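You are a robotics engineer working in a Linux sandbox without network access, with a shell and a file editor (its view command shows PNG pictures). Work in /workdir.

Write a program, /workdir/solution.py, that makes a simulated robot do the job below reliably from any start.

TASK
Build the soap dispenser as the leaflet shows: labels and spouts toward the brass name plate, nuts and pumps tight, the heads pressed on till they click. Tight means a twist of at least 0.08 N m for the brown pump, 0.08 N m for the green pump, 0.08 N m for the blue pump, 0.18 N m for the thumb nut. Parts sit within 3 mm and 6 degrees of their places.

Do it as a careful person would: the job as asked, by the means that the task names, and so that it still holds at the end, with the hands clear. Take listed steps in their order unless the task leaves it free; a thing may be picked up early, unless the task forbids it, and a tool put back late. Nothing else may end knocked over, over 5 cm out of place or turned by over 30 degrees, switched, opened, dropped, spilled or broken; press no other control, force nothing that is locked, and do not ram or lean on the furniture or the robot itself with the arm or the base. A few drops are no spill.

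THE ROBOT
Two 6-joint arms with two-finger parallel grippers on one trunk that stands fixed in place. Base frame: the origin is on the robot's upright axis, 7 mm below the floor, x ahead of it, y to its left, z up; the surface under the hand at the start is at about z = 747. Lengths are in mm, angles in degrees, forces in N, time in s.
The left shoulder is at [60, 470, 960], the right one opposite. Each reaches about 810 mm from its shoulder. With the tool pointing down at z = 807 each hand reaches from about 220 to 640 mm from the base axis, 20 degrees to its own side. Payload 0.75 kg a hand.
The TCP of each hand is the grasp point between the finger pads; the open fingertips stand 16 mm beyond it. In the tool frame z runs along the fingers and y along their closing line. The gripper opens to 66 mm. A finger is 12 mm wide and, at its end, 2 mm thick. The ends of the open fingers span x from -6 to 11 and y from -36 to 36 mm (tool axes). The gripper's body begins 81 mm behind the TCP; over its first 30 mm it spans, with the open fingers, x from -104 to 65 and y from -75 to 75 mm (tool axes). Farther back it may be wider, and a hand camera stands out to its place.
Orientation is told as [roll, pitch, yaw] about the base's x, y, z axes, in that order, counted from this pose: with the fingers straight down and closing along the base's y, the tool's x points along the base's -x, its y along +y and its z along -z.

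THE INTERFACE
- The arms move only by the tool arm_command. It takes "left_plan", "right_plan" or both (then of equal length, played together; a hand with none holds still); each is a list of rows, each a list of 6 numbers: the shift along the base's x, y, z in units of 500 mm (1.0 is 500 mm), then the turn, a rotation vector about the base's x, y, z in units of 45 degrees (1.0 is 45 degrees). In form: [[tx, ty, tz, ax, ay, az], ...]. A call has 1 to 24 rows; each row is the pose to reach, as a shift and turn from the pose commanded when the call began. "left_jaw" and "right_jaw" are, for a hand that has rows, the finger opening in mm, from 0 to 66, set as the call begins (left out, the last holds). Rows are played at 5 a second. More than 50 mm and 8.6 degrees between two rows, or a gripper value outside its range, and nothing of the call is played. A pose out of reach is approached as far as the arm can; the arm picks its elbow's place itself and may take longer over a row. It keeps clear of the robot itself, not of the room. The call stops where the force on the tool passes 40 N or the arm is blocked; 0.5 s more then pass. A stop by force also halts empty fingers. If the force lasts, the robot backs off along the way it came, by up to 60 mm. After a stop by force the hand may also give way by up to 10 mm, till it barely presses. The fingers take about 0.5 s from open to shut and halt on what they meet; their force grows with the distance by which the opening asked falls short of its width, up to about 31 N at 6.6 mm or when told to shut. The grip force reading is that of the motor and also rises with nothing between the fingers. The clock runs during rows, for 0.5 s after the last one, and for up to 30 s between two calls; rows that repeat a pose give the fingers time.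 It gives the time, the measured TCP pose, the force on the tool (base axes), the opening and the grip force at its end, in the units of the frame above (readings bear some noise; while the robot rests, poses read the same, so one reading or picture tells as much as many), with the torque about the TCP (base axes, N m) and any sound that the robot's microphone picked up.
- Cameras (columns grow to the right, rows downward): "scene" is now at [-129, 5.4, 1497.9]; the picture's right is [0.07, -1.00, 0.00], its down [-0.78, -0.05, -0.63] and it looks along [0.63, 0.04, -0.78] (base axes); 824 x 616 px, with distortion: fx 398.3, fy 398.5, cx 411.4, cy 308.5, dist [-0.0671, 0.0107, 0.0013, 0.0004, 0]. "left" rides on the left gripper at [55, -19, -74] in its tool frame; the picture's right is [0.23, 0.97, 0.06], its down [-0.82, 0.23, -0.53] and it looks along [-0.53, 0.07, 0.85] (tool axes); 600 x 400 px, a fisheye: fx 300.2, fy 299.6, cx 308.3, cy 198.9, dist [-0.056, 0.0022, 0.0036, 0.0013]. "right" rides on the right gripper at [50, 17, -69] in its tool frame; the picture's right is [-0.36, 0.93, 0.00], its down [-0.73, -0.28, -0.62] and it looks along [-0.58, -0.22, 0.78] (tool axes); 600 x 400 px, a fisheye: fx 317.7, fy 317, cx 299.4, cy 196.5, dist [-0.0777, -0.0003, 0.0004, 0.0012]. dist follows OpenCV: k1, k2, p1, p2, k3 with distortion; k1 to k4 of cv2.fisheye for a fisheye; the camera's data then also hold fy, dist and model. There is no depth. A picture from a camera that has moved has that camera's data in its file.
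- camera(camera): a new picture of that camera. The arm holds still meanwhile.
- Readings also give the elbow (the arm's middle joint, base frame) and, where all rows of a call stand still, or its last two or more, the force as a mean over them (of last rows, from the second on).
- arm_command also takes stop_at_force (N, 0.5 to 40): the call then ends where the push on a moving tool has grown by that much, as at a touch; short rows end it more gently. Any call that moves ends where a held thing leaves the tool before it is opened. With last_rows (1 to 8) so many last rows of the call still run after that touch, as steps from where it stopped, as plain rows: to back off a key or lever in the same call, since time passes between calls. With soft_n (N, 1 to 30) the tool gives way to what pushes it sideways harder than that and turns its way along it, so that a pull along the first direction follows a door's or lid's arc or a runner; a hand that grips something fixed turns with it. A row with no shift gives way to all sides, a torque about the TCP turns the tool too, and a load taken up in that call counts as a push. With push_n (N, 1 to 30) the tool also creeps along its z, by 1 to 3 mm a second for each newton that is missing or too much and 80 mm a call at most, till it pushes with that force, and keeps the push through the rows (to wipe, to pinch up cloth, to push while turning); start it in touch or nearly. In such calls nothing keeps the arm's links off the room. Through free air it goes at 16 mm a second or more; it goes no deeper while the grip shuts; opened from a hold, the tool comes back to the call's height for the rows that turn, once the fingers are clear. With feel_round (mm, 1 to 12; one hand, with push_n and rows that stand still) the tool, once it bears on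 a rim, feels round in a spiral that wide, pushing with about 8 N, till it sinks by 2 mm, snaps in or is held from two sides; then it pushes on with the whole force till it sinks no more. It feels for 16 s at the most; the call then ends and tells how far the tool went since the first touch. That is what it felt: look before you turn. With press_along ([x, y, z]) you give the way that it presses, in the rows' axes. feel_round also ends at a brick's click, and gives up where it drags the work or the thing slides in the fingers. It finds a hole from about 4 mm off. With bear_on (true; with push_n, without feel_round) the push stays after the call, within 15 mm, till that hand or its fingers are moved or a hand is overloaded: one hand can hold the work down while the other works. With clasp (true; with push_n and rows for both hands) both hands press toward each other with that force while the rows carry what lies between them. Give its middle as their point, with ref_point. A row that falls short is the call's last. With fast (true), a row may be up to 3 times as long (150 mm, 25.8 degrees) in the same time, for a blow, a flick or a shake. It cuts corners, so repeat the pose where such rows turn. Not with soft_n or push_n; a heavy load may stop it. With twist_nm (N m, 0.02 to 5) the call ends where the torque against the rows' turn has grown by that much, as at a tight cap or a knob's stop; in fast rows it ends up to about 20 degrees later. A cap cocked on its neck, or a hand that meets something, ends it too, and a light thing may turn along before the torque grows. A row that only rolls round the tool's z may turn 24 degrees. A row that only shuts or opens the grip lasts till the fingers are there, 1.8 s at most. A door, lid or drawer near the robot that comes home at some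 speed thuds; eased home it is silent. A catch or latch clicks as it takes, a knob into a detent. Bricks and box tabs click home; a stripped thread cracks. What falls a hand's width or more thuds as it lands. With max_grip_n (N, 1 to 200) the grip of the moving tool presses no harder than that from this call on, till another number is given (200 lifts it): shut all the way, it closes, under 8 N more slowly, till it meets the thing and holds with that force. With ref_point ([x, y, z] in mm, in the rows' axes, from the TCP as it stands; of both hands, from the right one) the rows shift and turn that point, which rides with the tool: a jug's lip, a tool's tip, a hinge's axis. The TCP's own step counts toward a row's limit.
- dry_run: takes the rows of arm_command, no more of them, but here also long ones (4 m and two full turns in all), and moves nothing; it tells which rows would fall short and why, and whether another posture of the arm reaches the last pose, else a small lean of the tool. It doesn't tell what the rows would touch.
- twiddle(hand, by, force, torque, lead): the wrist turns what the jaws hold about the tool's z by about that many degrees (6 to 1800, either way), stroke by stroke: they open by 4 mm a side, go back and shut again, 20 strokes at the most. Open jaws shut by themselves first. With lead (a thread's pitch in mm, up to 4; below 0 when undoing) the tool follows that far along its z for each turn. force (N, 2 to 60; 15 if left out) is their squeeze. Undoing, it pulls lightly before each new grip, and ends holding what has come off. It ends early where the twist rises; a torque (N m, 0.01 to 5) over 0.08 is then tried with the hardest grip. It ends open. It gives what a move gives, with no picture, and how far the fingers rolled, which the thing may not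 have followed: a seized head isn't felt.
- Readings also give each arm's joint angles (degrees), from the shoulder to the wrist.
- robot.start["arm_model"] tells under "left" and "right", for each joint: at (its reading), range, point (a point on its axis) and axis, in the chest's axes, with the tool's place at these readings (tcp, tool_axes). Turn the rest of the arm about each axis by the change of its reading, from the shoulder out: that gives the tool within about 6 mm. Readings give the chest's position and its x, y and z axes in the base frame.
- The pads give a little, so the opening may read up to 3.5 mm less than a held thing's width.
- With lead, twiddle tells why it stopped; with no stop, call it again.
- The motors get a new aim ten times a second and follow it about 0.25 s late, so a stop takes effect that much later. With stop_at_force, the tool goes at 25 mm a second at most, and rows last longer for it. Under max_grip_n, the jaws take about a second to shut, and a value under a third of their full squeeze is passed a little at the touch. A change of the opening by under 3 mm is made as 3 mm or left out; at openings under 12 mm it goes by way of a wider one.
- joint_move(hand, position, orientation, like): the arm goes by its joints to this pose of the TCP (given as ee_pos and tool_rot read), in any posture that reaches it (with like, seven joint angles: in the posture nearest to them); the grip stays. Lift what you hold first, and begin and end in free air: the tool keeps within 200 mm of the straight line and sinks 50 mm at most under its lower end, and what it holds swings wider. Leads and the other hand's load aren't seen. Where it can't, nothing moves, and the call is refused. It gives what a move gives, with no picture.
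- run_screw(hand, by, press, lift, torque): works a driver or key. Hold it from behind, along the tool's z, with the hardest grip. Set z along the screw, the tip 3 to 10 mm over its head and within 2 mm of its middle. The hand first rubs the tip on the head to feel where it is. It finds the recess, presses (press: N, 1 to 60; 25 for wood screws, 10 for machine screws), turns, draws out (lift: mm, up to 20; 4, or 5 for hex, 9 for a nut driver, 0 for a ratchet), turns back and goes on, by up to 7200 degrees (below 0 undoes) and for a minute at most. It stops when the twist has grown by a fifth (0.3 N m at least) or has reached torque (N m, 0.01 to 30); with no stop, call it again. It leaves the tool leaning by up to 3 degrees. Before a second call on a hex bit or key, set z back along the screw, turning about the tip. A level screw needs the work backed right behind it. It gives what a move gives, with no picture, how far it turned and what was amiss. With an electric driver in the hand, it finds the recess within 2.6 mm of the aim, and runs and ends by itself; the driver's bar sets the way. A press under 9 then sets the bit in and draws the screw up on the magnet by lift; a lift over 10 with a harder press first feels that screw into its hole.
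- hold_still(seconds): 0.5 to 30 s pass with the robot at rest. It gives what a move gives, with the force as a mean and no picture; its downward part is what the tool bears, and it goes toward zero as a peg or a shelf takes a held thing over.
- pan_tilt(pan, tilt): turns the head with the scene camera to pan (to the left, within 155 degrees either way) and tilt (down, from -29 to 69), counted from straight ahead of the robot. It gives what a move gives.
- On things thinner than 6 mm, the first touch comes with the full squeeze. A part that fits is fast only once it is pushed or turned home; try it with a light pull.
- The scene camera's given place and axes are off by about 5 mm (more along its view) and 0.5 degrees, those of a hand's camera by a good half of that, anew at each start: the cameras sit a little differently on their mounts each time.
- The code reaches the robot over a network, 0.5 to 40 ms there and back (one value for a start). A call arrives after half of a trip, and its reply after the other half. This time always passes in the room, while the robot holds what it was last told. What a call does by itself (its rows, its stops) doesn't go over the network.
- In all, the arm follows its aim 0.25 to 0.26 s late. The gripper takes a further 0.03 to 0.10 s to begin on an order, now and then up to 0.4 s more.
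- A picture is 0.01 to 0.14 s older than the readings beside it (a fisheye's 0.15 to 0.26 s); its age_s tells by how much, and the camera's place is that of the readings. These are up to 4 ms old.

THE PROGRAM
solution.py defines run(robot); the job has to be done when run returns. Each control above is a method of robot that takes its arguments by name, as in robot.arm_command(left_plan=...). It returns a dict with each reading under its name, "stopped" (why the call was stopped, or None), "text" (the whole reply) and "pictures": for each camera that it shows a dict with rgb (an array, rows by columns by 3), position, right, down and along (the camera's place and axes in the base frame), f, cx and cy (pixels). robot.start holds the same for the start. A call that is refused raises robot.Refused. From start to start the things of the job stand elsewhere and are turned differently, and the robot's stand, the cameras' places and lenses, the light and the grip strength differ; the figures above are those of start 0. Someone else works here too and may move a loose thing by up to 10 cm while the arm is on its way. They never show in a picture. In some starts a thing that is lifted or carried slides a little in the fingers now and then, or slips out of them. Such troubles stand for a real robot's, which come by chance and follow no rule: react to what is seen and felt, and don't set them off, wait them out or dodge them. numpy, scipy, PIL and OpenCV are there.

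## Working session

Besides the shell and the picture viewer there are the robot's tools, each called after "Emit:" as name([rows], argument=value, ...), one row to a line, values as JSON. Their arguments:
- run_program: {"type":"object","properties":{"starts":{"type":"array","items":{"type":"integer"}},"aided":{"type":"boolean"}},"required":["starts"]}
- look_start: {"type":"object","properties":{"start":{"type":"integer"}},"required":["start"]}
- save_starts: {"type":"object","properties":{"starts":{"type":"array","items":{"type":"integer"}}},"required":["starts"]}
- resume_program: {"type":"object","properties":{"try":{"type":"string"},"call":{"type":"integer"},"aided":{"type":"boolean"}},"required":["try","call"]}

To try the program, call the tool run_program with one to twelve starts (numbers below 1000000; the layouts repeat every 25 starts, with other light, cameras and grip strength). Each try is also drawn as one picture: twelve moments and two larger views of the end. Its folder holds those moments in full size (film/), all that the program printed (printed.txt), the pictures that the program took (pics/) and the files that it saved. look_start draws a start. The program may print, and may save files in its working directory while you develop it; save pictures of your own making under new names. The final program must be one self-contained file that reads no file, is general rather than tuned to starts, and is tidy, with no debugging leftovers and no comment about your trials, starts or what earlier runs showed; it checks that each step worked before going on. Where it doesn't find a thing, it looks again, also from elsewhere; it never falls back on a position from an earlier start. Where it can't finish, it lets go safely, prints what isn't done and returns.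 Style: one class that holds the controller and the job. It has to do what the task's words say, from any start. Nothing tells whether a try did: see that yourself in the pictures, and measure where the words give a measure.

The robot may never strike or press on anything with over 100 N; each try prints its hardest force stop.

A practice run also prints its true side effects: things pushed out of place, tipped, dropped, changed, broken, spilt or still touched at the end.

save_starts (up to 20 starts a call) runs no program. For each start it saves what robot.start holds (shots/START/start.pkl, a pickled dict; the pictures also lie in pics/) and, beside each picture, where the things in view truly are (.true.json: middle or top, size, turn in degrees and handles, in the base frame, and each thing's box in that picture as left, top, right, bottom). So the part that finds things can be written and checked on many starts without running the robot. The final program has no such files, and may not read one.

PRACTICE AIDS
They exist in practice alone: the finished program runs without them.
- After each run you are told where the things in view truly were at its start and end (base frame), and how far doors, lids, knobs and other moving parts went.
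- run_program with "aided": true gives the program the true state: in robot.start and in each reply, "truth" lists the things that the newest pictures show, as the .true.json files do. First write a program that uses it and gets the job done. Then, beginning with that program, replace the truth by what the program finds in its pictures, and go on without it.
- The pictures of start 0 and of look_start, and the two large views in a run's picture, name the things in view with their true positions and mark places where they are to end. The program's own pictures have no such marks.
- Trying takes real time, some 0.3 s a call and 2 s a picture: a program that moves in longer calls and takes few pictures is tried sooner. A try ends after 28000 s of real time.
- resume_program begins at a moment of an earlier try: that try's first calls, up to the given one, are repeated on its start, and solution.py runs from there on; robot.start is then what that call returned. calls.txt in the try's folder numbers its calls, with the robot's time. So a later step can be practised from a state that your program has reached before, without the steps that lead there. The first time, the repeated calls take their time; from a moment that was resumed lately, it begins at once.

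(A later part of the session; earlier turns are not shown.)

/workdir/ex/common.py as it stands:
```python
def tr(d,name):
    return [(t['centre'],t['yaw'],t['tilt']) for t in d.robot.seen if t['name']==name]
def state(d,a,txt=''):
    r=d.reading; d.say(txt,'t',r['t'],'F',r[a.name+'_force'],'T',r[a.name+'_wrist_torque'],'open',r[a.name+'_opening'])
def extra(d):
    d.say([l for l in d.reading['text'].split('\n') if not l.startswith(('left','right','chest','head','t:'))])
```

```bash
cd /workdir && for r in 100 101 103 115 109; do echo == $r; ./pt 045_start$r 'lock bar' | grep -v -e truly -e ' line ' -e TROUBLE -e odd| uniq | cut -c1-110 | head -34; done
```

```text
== 100
[318] BEGIN lock bar t 533.0
[318] move lock bar left 1.5 [349.95 108.98 851.74] 40 0.3 [ 0. 0. 70.]
[327] gripped lock bar 39.4 [ 0.44 0.05 -1.52 -0.01 0.08 -0.03]
[332] DROP lock bar [323.05 241.57 923.03]
[333] heard: thud
Trouble: practice drop
[337] jump lock bar [168.86 -11.78 -5.59 15.99 -9.1 -4.9 -43.28]
Trouble: the lock bar can't be moved
[346] jump pump stand [499.41 6.01 9.36 -0.97 3.24 0.05 6.05]
Trouble: the lock bar can't be moved
[352] jump pump stand [27.18 1.23 1.28 -0.3 0.47 -1.15 1.01]
Trouble: the lock bar can't be moved
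[355] jump pump stand [20.34 1.61 0.68 -0.18 0.14 -0.23 0.99]
Trouble: the lock bar can't be moved
[358] RESULT lock bar FAIL 253
== 101
[446] BEGIN lock bar t 777.8
[446] move lock bar left 1.3 [359.17 33.87 850.3 ] 40 0.2 [ 0. 0. 70.]
[458] gripped lock bar 39.3 [ 0.79 -0.28 -0.61 0.25 -0.16 0.17]
[462] DROP lock bar [427.14 442.36 826.88]
Trouble: practice drop
[467] jump lock bar [89.51 -1.89 0.26 13.87 -0.17 -0.09 51.65]
[467] move lock bar left 1.7 [359.2 33.89 850.27] 40 0.2 [ 0. 0. 70.]
[473] gripped lock bar 39.3 [-0.68 -0.27 -1.79 0.24 -0.08 -0.24]
[478] arm_command stopped: stopped in row 11 (left hand): the held thing left the tool
[478] heard: thud
Trouble: the left arm was stopped: stopped in row 11 (left hand): the held thing left the tool
[481] move lock bar left 4.5 [429.59 254.59 740.73] 48 9.0 [ 0. 0. 70.]
[489] gripped lock bar 39.6 [ 0.2 0.18 -0.74 0.08 0.02 -0.1 ]
[494] jump lock bar [ 85.85 1.78 25.47 5.56 9.1 1.34 -13.46]
[496] jump lock bar [ 59.65 4.2 12.31 -6.06 -11.75 1.52 -6.23]
[496] move lock bar left 3.6 [359.85 35.83 850.15] 40 3.6 [ 0. 0. 70.]
[503] gripped lock bar 39.3 [-0.72 -0.09 -0.56 0.17 -0.27 0.25]
[519] sunk [ 3.68 -9.74] [-0.21 3.57 16.24 0.32 0.42 0.22] [0.3, -1.6, 1.6]
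[526] sunk [0.97 0.87] [ 0.56 -0.53 14.26 -0.34 -0.54 0.19] [1.4, -1.4, 15.9]
[527] pulled [-0.84 -0.71 7.3 -0. -0.25 0.13] [3.8, -5.8, -4.8]
[532] jump pump stand [20.66 1.45 -4.48 1.69 -0.46 -0.15 -0.39]
[534] sunk [1.05 0.18] [-0.39 -0.95 14.23 -0.15 -0.21 -0.01] [1.9, -1.7, 14.4]
[535] pulled [-0.46 0.16 6.81 0.06 0.13 -0.27] [2.1, -2.7, -5.5]
[542] sunk [2.33 0.08] [ 1.54 -0.57 13.67 -0.41 -0.19 -0.43] [0.4, 0.7, 12.6]
[543] pulled [-0.62 -1.66 7.54 0.15 -0.06 -0.14] [1.5, -2.0, -6.5]
[560] slid lock bar 3.0
[560] sunk [ 2.8 -0.03] [-2.24 1.51 9.75 1.9 1.4 0.18] [0.5, -0.5, 2.0]
[561] pulled [-0.32 0.02 12.72 0.2 0.06 0.16] [2.7, -1.6, -6.1]
[570] jump base [51.76 1.27 -0.38 2.12 0.87 -0.13 0.06]
[581] sunk [ 2.17 -2.31] [ 1.2 -1.55 12.08 0.02 0.08 -0.31] [-1.9, 5.2, 13.7]
[582] pulled [-0.38 -0.6 6.48 -0.02 0.09 0.04] [0.3, 0.9, -7.3]
[587] jump base [61.81 0.99 3.19 0.22 0.35 -1.8 0.56]
[591] jump base [53.78 2.01 1.38 -0.07 -0.57 -1.81 0.34]
[593] jump base [30.02 -0.37 1.01 0.67 -0.05 -0.87 0.84]
== 103
[203] BEGIN lock bar t 354.6
[203] move lock bar left 2.3 [466.54 247.21 836.85] 40 0.3 [ 0. 0. 70.]
[213] gripped lock bar 39.4 [-0.26 -0.33 0.43 -0.05 -0.01 0.21]
[218] DROP lock bar [385.56 357.84 907.38]
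[219] heard: thud
Trouble: practice drop
[223] move lock bar left 16.6 [374.68 384.61 725.37] 48 18.0 [ 0. 0. 70.]
[227] jump lock bar [21.03 0.94 0.75 2.92 3.42 -0.76 -0.04]
Trouble: the lock bar isn't where it was
Trouble: the lock bar can't be moved
[248] RESULT lock bar FAIL 109
== 115
[205] BEGIN lock bar t 383.2
[205] move lock bar left 1.6 [362.56 48.61 843.9 ] 40 0.5 [ 0. 0. 70.]
[211] gripped lock bar 39.3 [-0.82 0.01 -0.95 -0.22 -0.38 -0.07]
[216] arm_command stopped: stopped in row 4 (left hand): the held thing left the tool
Trouble: the left arm was stopped: stopped in row 4 (left hand): the held thing left the tool
[219] jump lock bar [226.56 4.27 44.6 12.71 -12.57 8.53 -38.96]
[219] move lock bar left 8.1 [363.15 48.76 843.8 ] 40 5.1 [ 0. 0. 70.]
[226] gripped lock bar 39.4 [-0.41 -0.29 -1.92 0.02 -0.27 0.07]
[230] DROP lock bar [361.85 288.93 820.79]
Trouble: practice drop
[235] jump lock bar [ 53.65 -3.88 -6.74 8.63 2.93 2.9 -30.05]
[235] move lock bar left 4.2 [515. 360. 736.4] 40 5.8 [ 0. 0. 70.]
[241] gripped lock bar 39.3 [-0.45 -0.39 -0.33 0.05 0.12 0.52]
[254] move lock bar left 2.5 [362.1 49.96 843.89] 40 0.2 [ 0. 0. 70.]
[266] gripped lock bar 39.3 [-0.3 1.34 -0.41 0.09 -0.16 1.1 ]
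[271] arm_command stopped: stopped in row 9 (left hand): the held thing left the tool
Trouble: the left arm was stopped: stopped in row 9 (left hand): the held thing left the tool
[274] move lock bar left 2.2 [362.07 50.1 843.9 ] 40 8.6 [21.74 66.54 60. ]
[285] gripped lock bar 39.3 [ 0.16 0.86 0.99 -0.27 -0.06 -0.2 ]
[305] sunk [3.16 0.03] [ 1.06 -2.84 26.51 -0.74 -0.51 0.12] [-4.7, 7.7, 10.2]
[306] pulled [ 0.05 -2.23 6.12 -0.36 -0.34 -0.1 ] [0.7, -1.2, -6.8]
[315] sunk [ 0.44 -7.93] [-0.37 -0.19 18.36 0.03 -0.21 -0.11] [2.1, -4.1, 1.0]
[318] slid lock bar 2.3
[318] sunk [ 1.68 -4.2 ] [ 1.49 0.68 7.27 0.82 -1.25 0.03] [0.5, -1.3, 1.3]
[322] seated lock bar [ 0.38 0.38 -1.1 0.25 -0.32 -0.09] 87 87
[322] RESULT lock bar ok 173
== 109
[242] BEGIN lock bar t 643.8
[242] move lock bar left 4.4 [423.93 181.79 849.41] 40 17.9 [ 0. 0. 70.]
[245] jump blue bottle [20.19 -1.64 0.55 1.41 0.8 0.61 -0.47]
[254] gripped lock bar 39.3 [ 0.82 1.18 -0.84 -0.02 -0.07 -0.37]
[259] DROP lock bar [355.45 263.42 952.97]
[260] heard: thud
Trouble: practice drop
[264] move blue bottle left 5.6 [590. 465. 741.85] 21 46.1 [44.5 54.03 60. ]
[267] jump lock bar [80.66 1.86 -4.3 -0.34 6.98 3.1 1.83]
[271] jump lock bar [25.84 -0.07 3.92 4.11 1.07 1.61 1.02]
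[278] gripped blue bottle 20.7 [-0.37 0.73 -0.3 0. -0.34 -0.17]
Trouble: the lock bar can't be moved
[296] move lock bar left 7.6 [423.48 181.16 849.56] 40 2.1 [ 0. 0. 70.]
[299] jump lock bar [27.1 -0.65 -2.44 -3.23 -1.57 -0.82 -1.55]
Trouble: the left hand has come down on something
[306] move lock bar left 4.8 [440. 405. 741.74] 40 0.8 [ 0. 0. 70.]
[318] gripped lock bar 39.3 [ 0.98 -0.62 -0.7 0.2 -0.12 0.25]
[333] move lock bar left 2.9 [424.08 180.9 849.4 ] 40 0.0 [ 0. 0. 70.]
[341] gripped lock bar 39.3 [ 0.46 0.44 -0.55 -0.02 -0.03 -0.09]
[351] slid lock bar 2.0
[357] slid lock bar 11.7
[357] sunk [2.62 7.31] [ 1.98 -0.12 24.53 1.65 -8.45 -0.06] [-0.1, 0.9, 11.5]
[358] pulled [-1.07 0.41 5.36 0.23 0.36 0.11] [1.0, 0.1, -7.0]
[367] sunk [ 1.5 -9.4] [-1.09 1. 16.55 0.34 0.6 -0.04] [-4.2, 1.9, 0.8]
[380] sunk [ 1.17 -2.04] [ 0.1 -0.36 12.19 -0.23 0.09 -0.39] [4.9, -3.4, 13.0]
[381] pulled [-0.83 0.41 9.55 0.02 0.12 -0.08] [0.9, 0.4, -7.6]
[394] sunk [ 1.01 -1.71] [ 0.38 -0.66 12.47 -0.21 -0.21 -0.12] [1.2, 0.3, 10.5]
[395] pulled [-0.41 -0.33 8.98 0.25 -0.03 -0.31] [0.5, -0.4, -7.2]
[404] sunk [ 1.47 -6.65] [ 0.68 0.98 7.56 -0.03 0.14 -0.18] [1.9, -0.7, 2.6]
[408] seated lock bar [ 0.78 0.82 -1.1 -0.41 -0.24 -0.16] 79 85
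[408] RESULT lock bar ok 225
```

```bash
cd /workdir && ls && wc -l src/*.py && cat build.sh mk.sh && cat ex/job.py
```

```text
__pycache__
build.sh
cams.py
crop.py
dev
drop.sh
dry.sh
ds
e
ex
lg
lq
main.py
mk.sh
mont.py
pics
pt
runs
shots
show.sh
sm
solution.py
src
start0
tab.py
v
   179 src/10_geometry.py
   237 src/20_shapes.py
   336 src/30_vision.py
   132 src/40_hand.py
   167 src/50_state.py
   230 src/55_seeing.py
   166 src/60_moving.py
   100 src/65_finding.py
   310 src/70_handling.py
   425 src/80_job.py
  2282 total
#!/bin/bash
cd /workdir && cat src/[0-9]*.py > main.py
#!/bin/bash
# mk.sh experiment.py [checkpoint.pkl]
cd /workdir && ./build.sh && { sed '/^def run(robot):/,$d' main.py; cat dev/wrap.py; echo "RESUME = '$2'"; cat ex/common.py $1; } > solution.py && python -m py_compile solution.py
[ -n "$2" ] && python -c "import pickle;print('call',pickle.load(open('$2','rb'))[0])"
true
def experiment(d):
    d.build()
    if d.robot.truth: d.verdict()
```

```bash
cd /workdir && cat src/00* src/10_geometry.py src/20_shapes.py 2>/dev/null
```

```text
"""Builds the soap dispenser: bottles, lock bar, thumb nuts, pumps and heads.

The parts are found by colour and fitted by their edges. One Kalman filter holds their poses
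together with the errors of the arms and cameras, and every picture refines it. Each part is
looked at before it is gripped, in the hand, and in its place.

Lengths are in mm and angles in degrees. A pose is a 4x4 matrix, a step is a shift and a
rotation vector. Most helpers also take stacks of them.
"""
from functools import reduce
from types import SimpleNamespace as Record

import cv2
import numpy as np
from scipy.spatial import ConvexHull
from scipy.spatial.transform import Rotation

X, Y, Z = np.eye(3)
ROOM = np.eye(4)
DOWN = np.diag([-1.0, 1.0, -1.0, 1.0])


def without(things, others):
    return [thing for thing in things if thing.name not in [other.name for other in others]]


def altered(record, **changes):
    return Record(**{**vars(record), **changes})


# Geometry

def length(vector):
    return np.linalg.norm(vector, axis=-1)


def unit(vector):
    return vector / np.maximum(length(vector), 1e-9)[..., None]


def shift(position):
    pose = np.tile(np.eye(4), np.shape(position)[:-1] + (1, 1))
    pose[..., :3, 3] = position
    return pose


def turn(axis, angle=1.0):
    vector = np.radians(axis * np.asarray(angle, float)[..., None])
    size = length(vector)[..., None, None]
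    skew = np.cross(np.eye(3), unit(vector)[..., None, :])
    pose = shift(0 * vector)
    pose[..., :3, :3] += np.sin(size) * skew + (1 - np.cos(size)) * skew @ skew
    return pose


def invert(pose):
    return np.linalg.inv(pose)


def carry(pose, points):
    """Points of the pose's own frame, in the frame that holds the pose."""
    points = np.asarray(points, float)
    origin = pose[..., :3, 3] if points.ndim == 1 else pose[..., None, :3, 3]
    return points @ np.swapaxes(pose[..., :3, :3], -1, -2) + origin


def nudge(pose, step):
    step = np.asarray(step, float)
    moved = turn(step[..., 3:]) @ pose
    moved[..., :3, 3] = pose[..., :3, 3] + step[..., :3]
    return moved


def gap(goal, pose):
    """The step that nudges the pose to the goal."""
    rotation = Rotation.from_matrix(goal[:3, :3] @ pose[:3, :3].T)
    return np.r_[goal[:3, 3] - pose[:3, 3], rotation.as_rotvec(degrees=True)]


def leverage(parent, pose, pivot):
    """Turns a step of a pose within its parent into a step about a pivot in the room."""
    axes = parent[:3, :3]
    matrix = np.kron(np.eye(2), axes)
    matrix[:3, 3:] = np.radians(np.cross(axes.T, pivot - carry(parent, pose[:3, 3]))).T
    return matrix


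def heading(vector):
    return np.degrees(np.arctan2(vector[..., 1], vector[..., 0]))


def slant(vector):
    """Angle between a unit vector and straight up."""
    return np.degrees(np.arccos(np.clip(vector[..., 2], -1, 1)))


def grid(*axes):
    return np.stack(np.meshgrid(*axes, indexing="ij"), -1).reshape(-1, len(axes)).astype(float)


# Arm kinematics, in the shoulder's frame. The joints are waist, shoulder, elbow, forearm roll,
# wrist bend and wrist roll; with all of them at zero the arm points straight up.

UPPER_ARM, FOREARM, HAND = 305.9, 300.0, 199.7
LOWEST = np.array([-120, -50, 17, -165, 16, -165])
HIGHEST = np.array([120, 80, 148, 165, 119, 165])
GIVE = np.array([0.3, 0.2, 0.2, 1.5, 1, 3])  # degrees for a newton metre


def forward(joints):
    """Elbow, wrist centre and tool pose."""
    waist, shoulder, elbow, roll, bend, spin = np.moveaxis(joints, -1, 0)
    upper = turn(Z, waist) @ turn(Y, shoulder) @ shift(Z * UPPER_ARM)
    fore = upper @ turn(Y, elbow) @ shift(Z * FOREARM)
    tool = fore @ turn(Z, roll) @ turn(Y, bend) @ turn(Z, spin) @ shift(Z * HAND)
    return upper[..., :3, 3], fore[..., :3, 3], tool


def inverse(tool):
    """Joints for a tool pose, with the elbow up and the wrist bent forward."""
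    wrist = carry(tool, -Z * HAND)
    span = length(wrist)
    cosine = (span ** 2 - UPPER_ARM ** 2 - FOREARM ** 2) / (2 * UPPER_ARM * FOREARM)
    elbow = np.arccos(np.clip(cosine, -1, 0.996))
    inner = np.arctan2(FOREARM * np.sin(elbow), UPPER_ARM + FOREARM * np.cos(elbow))
    waist, elbow = heading(wrist), np.degrees(elbow)
    shoulder = slant(unit(wrist)) - np.degrees(inner)
    hand = turn(Y, -shoulder - elbow) @ turn(Z, -waist) @ tool
    along, back = hand[..., :3, 2], hand[..., 2, :3] * (-1, 1, 1)
    return np.stack([waist, shoulder, elbow, heading(along), slant(along), heading(back)], -1)


def jacobian(joints):
    """The tool's step for a degree of each joint."""
    poses = forward(joints + 0.01 * np.eye(7, 6))[2]
    return np.array([gap(pose, poses[6]) for pose in poses[:6]]).T / 0.01


def headroom(joints):
    """How far the joints are from their limits; negative beyond them."""
    return np.minimum(joints - LOWEST, HIGHEST - joints).min(-1)


def through(corners):
    """A path through these postures, in steps that each fit into one row."""
    path = [corners[0]]
    for start, end in zip(corners, corners[1:]):
        poses = forward(np.linspace(start, end, 5))[2]
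        steps = np.array([gap(*pair) for pair in zip(poses[1:], poses)]).reshape(4, 2, 3)
        count = int(np.ceil(4 * np.max(length(steps) / (38, 6.5))))
        path += list(np.linspace(start, end, count + 1)[1:])
    return np.array(path + [corners[-1]])


def refined(path, times):
    """The same path in so many times as many steps."""
    steps = np.linspace(path[:-1], path[1:], times, endpoint=False, axis=1)
    return np.concatenate([*steps, path[-1:]])


def friction(joints):
    """Half the dead band of each joint's drive, and the lead that makes up for its sag."""
    elbow, wrist, tool = forward(joints)
    spans = np.array([elbow, wrist - elbow, tool[:3, 3] - wrist]) @ turn(Z, joints[0])[:3, 0]
    upper, lower = np.array([[18.6, 11.25, 3.5], [0, 11.25, 3.5]]) @ spans / 1000
    band = np.array([0.14, 0.05 + 0.11 * abs(upper), 0.22, 0.15, 0.15, 0.06])
    return band, np.array([0, -0.14 * upper, -0.2 * lower, 0, 0, 0])


def give(joints, force):
    """How far the joints have to be aimed ahead for the tool to push with this force."""
    return GIVE * np.degrees(force @ jacobian(joints)[:3]) / 1000


def commanded(joints, lag):
    """The pose that has to be commanded for the joints to trail it by this lag."""
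    return forward(joints + lag + friction(joints)[1])[2]


# Shapes. A shape has edge samples for fitting, skin samples for colour, and convex solids
# (rows of planes, negative inside) for hiding and for collisions.

SILHOUETTE, CREASE, OPENING, FLANK = range(4)
TABLE, LABEL, PALE, SLATE, BLACK, BRASS, WOOD, BROWN, GREEN, BLUE = range(10)
SIDES = 12


def shape(edges=(), skin=(), solids=()):
    return Record(edges=np.vstack([np.zeros((0, 15)), *edges]),
                  skin=np.vstack([np.zeros((0, 8)), *skin]),
                  solids=np.reshape(solids, (-1, SIDES + 2, 4)))


def join(*parts):
    return shape([part.edges for part in parts], [part.skin for part in parts],
                 np.concatenate([part.solids for part in parts]))


def moved(body, pose):
    edges, skin, rotation = body.edges.copy(), body.skin.copy(), pose[:3, :3].T
    edges[:, :12] = (edges[:, :12].reshape(-1, 3) @ rotation).reshape(-1, 12)
    skin[:, :6] = (skin[:, :6].reshape(-1, 3) @ rotation).reshape(-1, 6)
    edges[:, :3] += pose[:3, 3]
    skin[:, :3] += pose[:3, 3]
    return shape([edges], [skin], placed(body.solids, pose))


def placed(solids, pose, grow=0.0):
    return solids @ invert(pose) - (0, 0, 0, grow)


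def thinned(body, count):
    """The same shape with about that many samples of each sort."""
    def pick(samples):
        golden = np.arange(len(samples)) * 0.618034 % 1
        return samples[golden * len(samples) < count]
    return shape([pick(body.edges)], [pick(body.skin)], body.solids)


def rows(points, *columns):
    return np.hstack([points] + [np.ones((len(points), 1)) * np.reshape(column, (-1, width))
                                 for column, width in columns])


def spread(start, end, spacing):
    """Evenly spread values or points between two ends, and their true spacing."""
    start, end = np.asarray(start, float), np.asarray(end, float)
    size = np.linalg.norm(end - start)
    count = max(2, round(size / spacing))
    return np.linspace(start, end, 2 * count + 1)[1::2], size / count


def edge(start, end, face, other, radius=0, kind=CREASE):
    """A straight edge between two faces. A rounded one is given by its axis."""
    along = np.subtract(end, start)
    points, spacing = spread(start, end, 1.5 + length(along) / 40)
    return shape([rows(points, (unit(along), 3), (face, 3), (other, 3),
                       ((radius, kind, spacing), 3))])


def circle(count):
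    return turn(Z, spread(0, 360, 360 / count)[0])[:, :3, 0]


def rim(centre, radius, up=1, rounding=0, kind=SILHOUETTE):
    outward = circle(int(8 + 2 * radius))
    points = centre + outward * (radius - rounding) - Z * up * rounding
    return shape([rows(points, (np.cross(Z, outward), 3), (Z * up, 3), (outward, 3),
                       ((rounding, kind, 2 * np.pi * radius / len(points)), 3))])


def ring(height, radius, slopes=(0, 90)):
    """A circular edge between two faces that slope so steeply."""
    body = rim(Z * height, radius)
    body.edges[:, 6:12] = np.hstack([Z * np.cos(slope) + body.edges[:, 9:12] * np.sin(slope)
                                     for slope in np.radians(slopes)])
    return body


def crease(*where):
    """A ring where both its faces show, which counts little from afar."""
    return shape([ring(*where).edges * np.repeat([1, -1, 1, 1 / 3], [6, 3, 5, 1])])


def solid(normals, points):
    planes = np.c_[normals, -np.sum(np.multiply(normals, points), -1)]
    return shape(solids=np.resize(planes, (SIDES + 2, 4)))


def block(low, high, paint, rounding=0, kind=CREASE):
    ends = np.array([low, high], float)
    core = ends + [[rounding], [-rounding]]
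    parts = [solid(np.r_[-np.eye(3), np.eye(3)],
                   np.repeat(ends + [[0.3 * rounding], [-0.3 * rounding]], 3, 0))]
    for axis in range(3):
        one, two = (axis + 1) % 3, (axis + 2) % 3
        for near, far in grid((0, 1), (0, 1)).astype(int):
            line = core.copy()
            line[:, one], line[:, two] = core[near, one], core[far, two]
            parts.append(edge(*line, np.eye(3)[one] * (2 * near - 1),
                              np.eye(3)[two] * (2 * far - 1), rounding, kind))
        for side in (0, 1):
            ticks = [spread(*span, 3 + np.ptp(span) / 22)[0] for span in ends.T]
            ticks[axis] = [ends[side, axis]]
            points = grid(*ticks)
            area = np.ptp(ends[:, one]) * np.ptp(ends[:, two]) / len(points)
            parts.append(shape(skin=[rows(points, (np.eye(3)[axis] * (2 * side - 1), 3),
                                          ((area, paint), 2))]))
    return join(*parts)


def rod(x, low, high, radius, paint, rounding=0, kind=SILHOUETTE):
    """An upright cylinder on the x axis."""
    foot, top, outward = np.array([x, 0, low]), np.array([x, 0, high]), circle(SIDES)
    levels, spacing = spread(foot, top, 3 + (high - low) / 22)
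    wall = (levels[:, None] + outward * radius).reshape(-1, 3)
    cap = np.vstack([outward * radius * 0.4, outward * radius * 0.8])
    skin = [rows(wall, (np.tile(outward, (len(levels), 1)), 3),
                 ((2 * np.pi * radius * spacing / SIDES, paint), 2))]
    skin += [rows(centre + cap, (Z * up, 3), ((np.pi * radius ** 2 / len(cap), paint), 2))
             for centre, up in ((foot, -1), (top, 1))]
    inset = 0.97 * radius - 0.3 * rounding
    return join(shape(skin=skin),
                solid(np.r_[outward, [-Z, Z]],
                      np.r_[foot + outward * inset, [foot, top - 0.3 * rounding * Z]]),
                *[edge(foot, top - Z * rounding, X, Y, side * radius, FLANK) for side in (-1, 1)],
                rim(top, radius, 1, rounding, kind), rim(foot, radius, -1))


def knob(foot, height, radius, chamfer, ribs, paint):
    """A cylinder with a chamfer round its top, and ribs that stand out from its wall."""
    wall = rod(0, foot, height - chamfer, radius + ribs, paint).edges
    top = height, radius - chamfer, (0, 45)
    return join(bare(rod(0, 0, height, radius, paint, 2 * chamfer)), ring(*top), crease(*top),
                ring(height - chamfer, radius, (45, 90)), shape([wall[wall[:, 2] < height - chamfer]]))


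def bore(radius):
    """A dark hole in the underside."""
    skin = rows(circle(SIDES) * radius / 3, (-Z, 3), ((np.pi * radius ** 2 / SIDES, BLACK), 2))
    return join(shape(skin=[skin]), rim(0 * Z, radius, -1, kind=OPENING))


def repaint(body, low, high, paint):
    points = body.skin[:, :3]
    body.skin[np.all((points >= low) & (points <= high), -1), 7] = paint
    return body


def bare(body):
    return shape(skin=[body.skin], solids=body.solids)


def finger(side):
    """A wedge on its root, counted from its half of the opening."""
    tip = np.array([[-1.4, 0, 16], [8.6, 0, 16], [8.6, 1.7, 16], [-1.4, 1.7, 16]]) * (1, side, 1)
    root = np.c_[[-16.4, 16.9, 16.9, -16.4], side * np.repeat([4.14, 20.2], 2), [-26] * 4]
    faces = side * unit(np.cross(np.roll(tip, -1, 0) - tip, tip - root))
    low, high = sorted([side * 8, side * 33])
    parts = [solid(np.r_[faces, [Z, -Z]], np.r_[tip, [tip[0], root[0]]]),
             bare(block((-18, low, -75), (28, high, -27), BLACK))]
    for k, share in enumerate((1.6, 0.85, 0.85, 0.85)):
        end = tip[k] + (root[k] - tip[k]) * share
        parts += [edge(tip[k], end, faces[k - 1], faces[k], kind=SILHOUETTE),
                  edge(tip[k], tip[(k + 1) % 4], faces[k], Z, kind=SILHOUETTE)]
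    return join(*parts)


def make_base():
    body = block((-135, -39, 0), (135, 39, 35.5), SLATE)
    walls = [((-135, -39, 0), (135, 39, 12))]
    walls += [((-135, y, 0), (135, y + 14, 35.5)) for y in (-39, 25)]
    walls += [((x, -39, 0), (x + size, 39, 35.5))
              for x, size in ((-135, 48), (-37, 12), (25, 12), (87, 48))]
    body.solids = join(*[block(*wall, SLATE) for wall in walls]).solids
    parts = [repaint(body, (-40, -40, 9), (40, -38, 26), BRASS)]
    for x in POCKETS:
        repaint(body, (x - 25, -25, 35), (x + 25, 25, 36), BLACK)
        for across, along in ((X, Y), (-X, Y), (Y, X), (-Y, X)):
            middle = X * x + Z * 35.5 + across * 25
            parts.append(edge(middle - along * 25, middle + along * 25, Z, -across, kind=OPENING))
    for x in POSTS:
        parts += [rod(x, 35.5, 107.5, 6.9, PALE), bare(rod(x, 107.5, 122, 3, PALE))]
    return join(*parts)


def make_bottle(paint):
    body = block((-23.1, -23.1, 0), (23.1, 23.1, 92.7), paint, 3, SILHOUETTE)
    return join(repaint(body, (-17, -24, 33), (17, -23, 82), LABEL),
                rod(0, 97, 122, 10.5, paint), rim(Z * 122, 8.4, kind=OPENING))


def make_bar():
    body = block((-132, -20, 0), (132, 20, 6), PALE, kind=SILHOUETTE)
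    for x in POCKETS:
        body.skin = body.skin[length(body.skin[:, :2] - (x, 0)) > 14]
    return join(body, *[rim((x, 0, 6), 12.7, kind=OPENING) for x in POCKETS],
                *[rim((x, 0, 6), 3.9, kind=OPENING) for x in POSTS])


def make_pump(paint):
    return join(rod(0, 0, 18, 16.15, paint, 2.5), bare(rod(0, 18, 25, 8, paint)),
                rod(0, 25, 35.7, 4, PALE, 1.5), rod(0, -14, 0, 5.6, PALE),
                rod(0, -98, -19, 2, PALE),
                *[crease(*ring) for ring in ((18, 14.5), (18, 8), (25, 8), (35.7, 3))])


def make_head(paint):
    return join(knob(0.6, 20, 12.5, 1.8, 0, paint), bore(4.3),
                block((-3.9, -35.8, 12.3), (3.9, -11.5, 19.7), paint, 1.5, SILHOUETTE))


def make_nut():
    return join(knob(1.2, 16, 13, 1.5, 0.3, BRASS), bore(3.3))


def make_stand():
    parts = [block((-95, -24, 102.2), (95, 24, 110), WOOD)]
    for x in (-89, 89):
        parts += [block((x - 5.7, -24, 11), (x + 5.7, 24, 102.2), WOOD),
                  block((x - 14, -45, 0), (x + 14, 45, 11.3), WOOD)]
    return join(*parts, *[rim((x, 0, 110), 8.3, kind=OPENING) for x in (-60, 0, 60)])


def make_leaflet():
    board = moved(block((-210, 0, 0), (210, 2, 303), PALE, kind=SILHOUETTE), turn(X, -29.2))
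    return join(board, shape(solids=block((-205, 140, 0), (205, 190, 230), PALE).solids))


POCKETS, POSTS = (-62, 0, 62), (-116, 116)
FINGERS = {side: finger(side) for side in (-1, 1)}
TABLE_TOP = solid([Z], [-1.5 * Z]).solids
DECK = block((-400, -620, -66), (177, 620, 0), BLACK).solids
BAR_REST = block((-100, -62, -14), (100, 62, -5), WOOD).solids
STAND_PLACE = block((-103, -45, 0), (103, 45, 110), WOOD).solids
FINISHED = block((-135, -39, 0), (135, 39, 160), SLATE).solids
```

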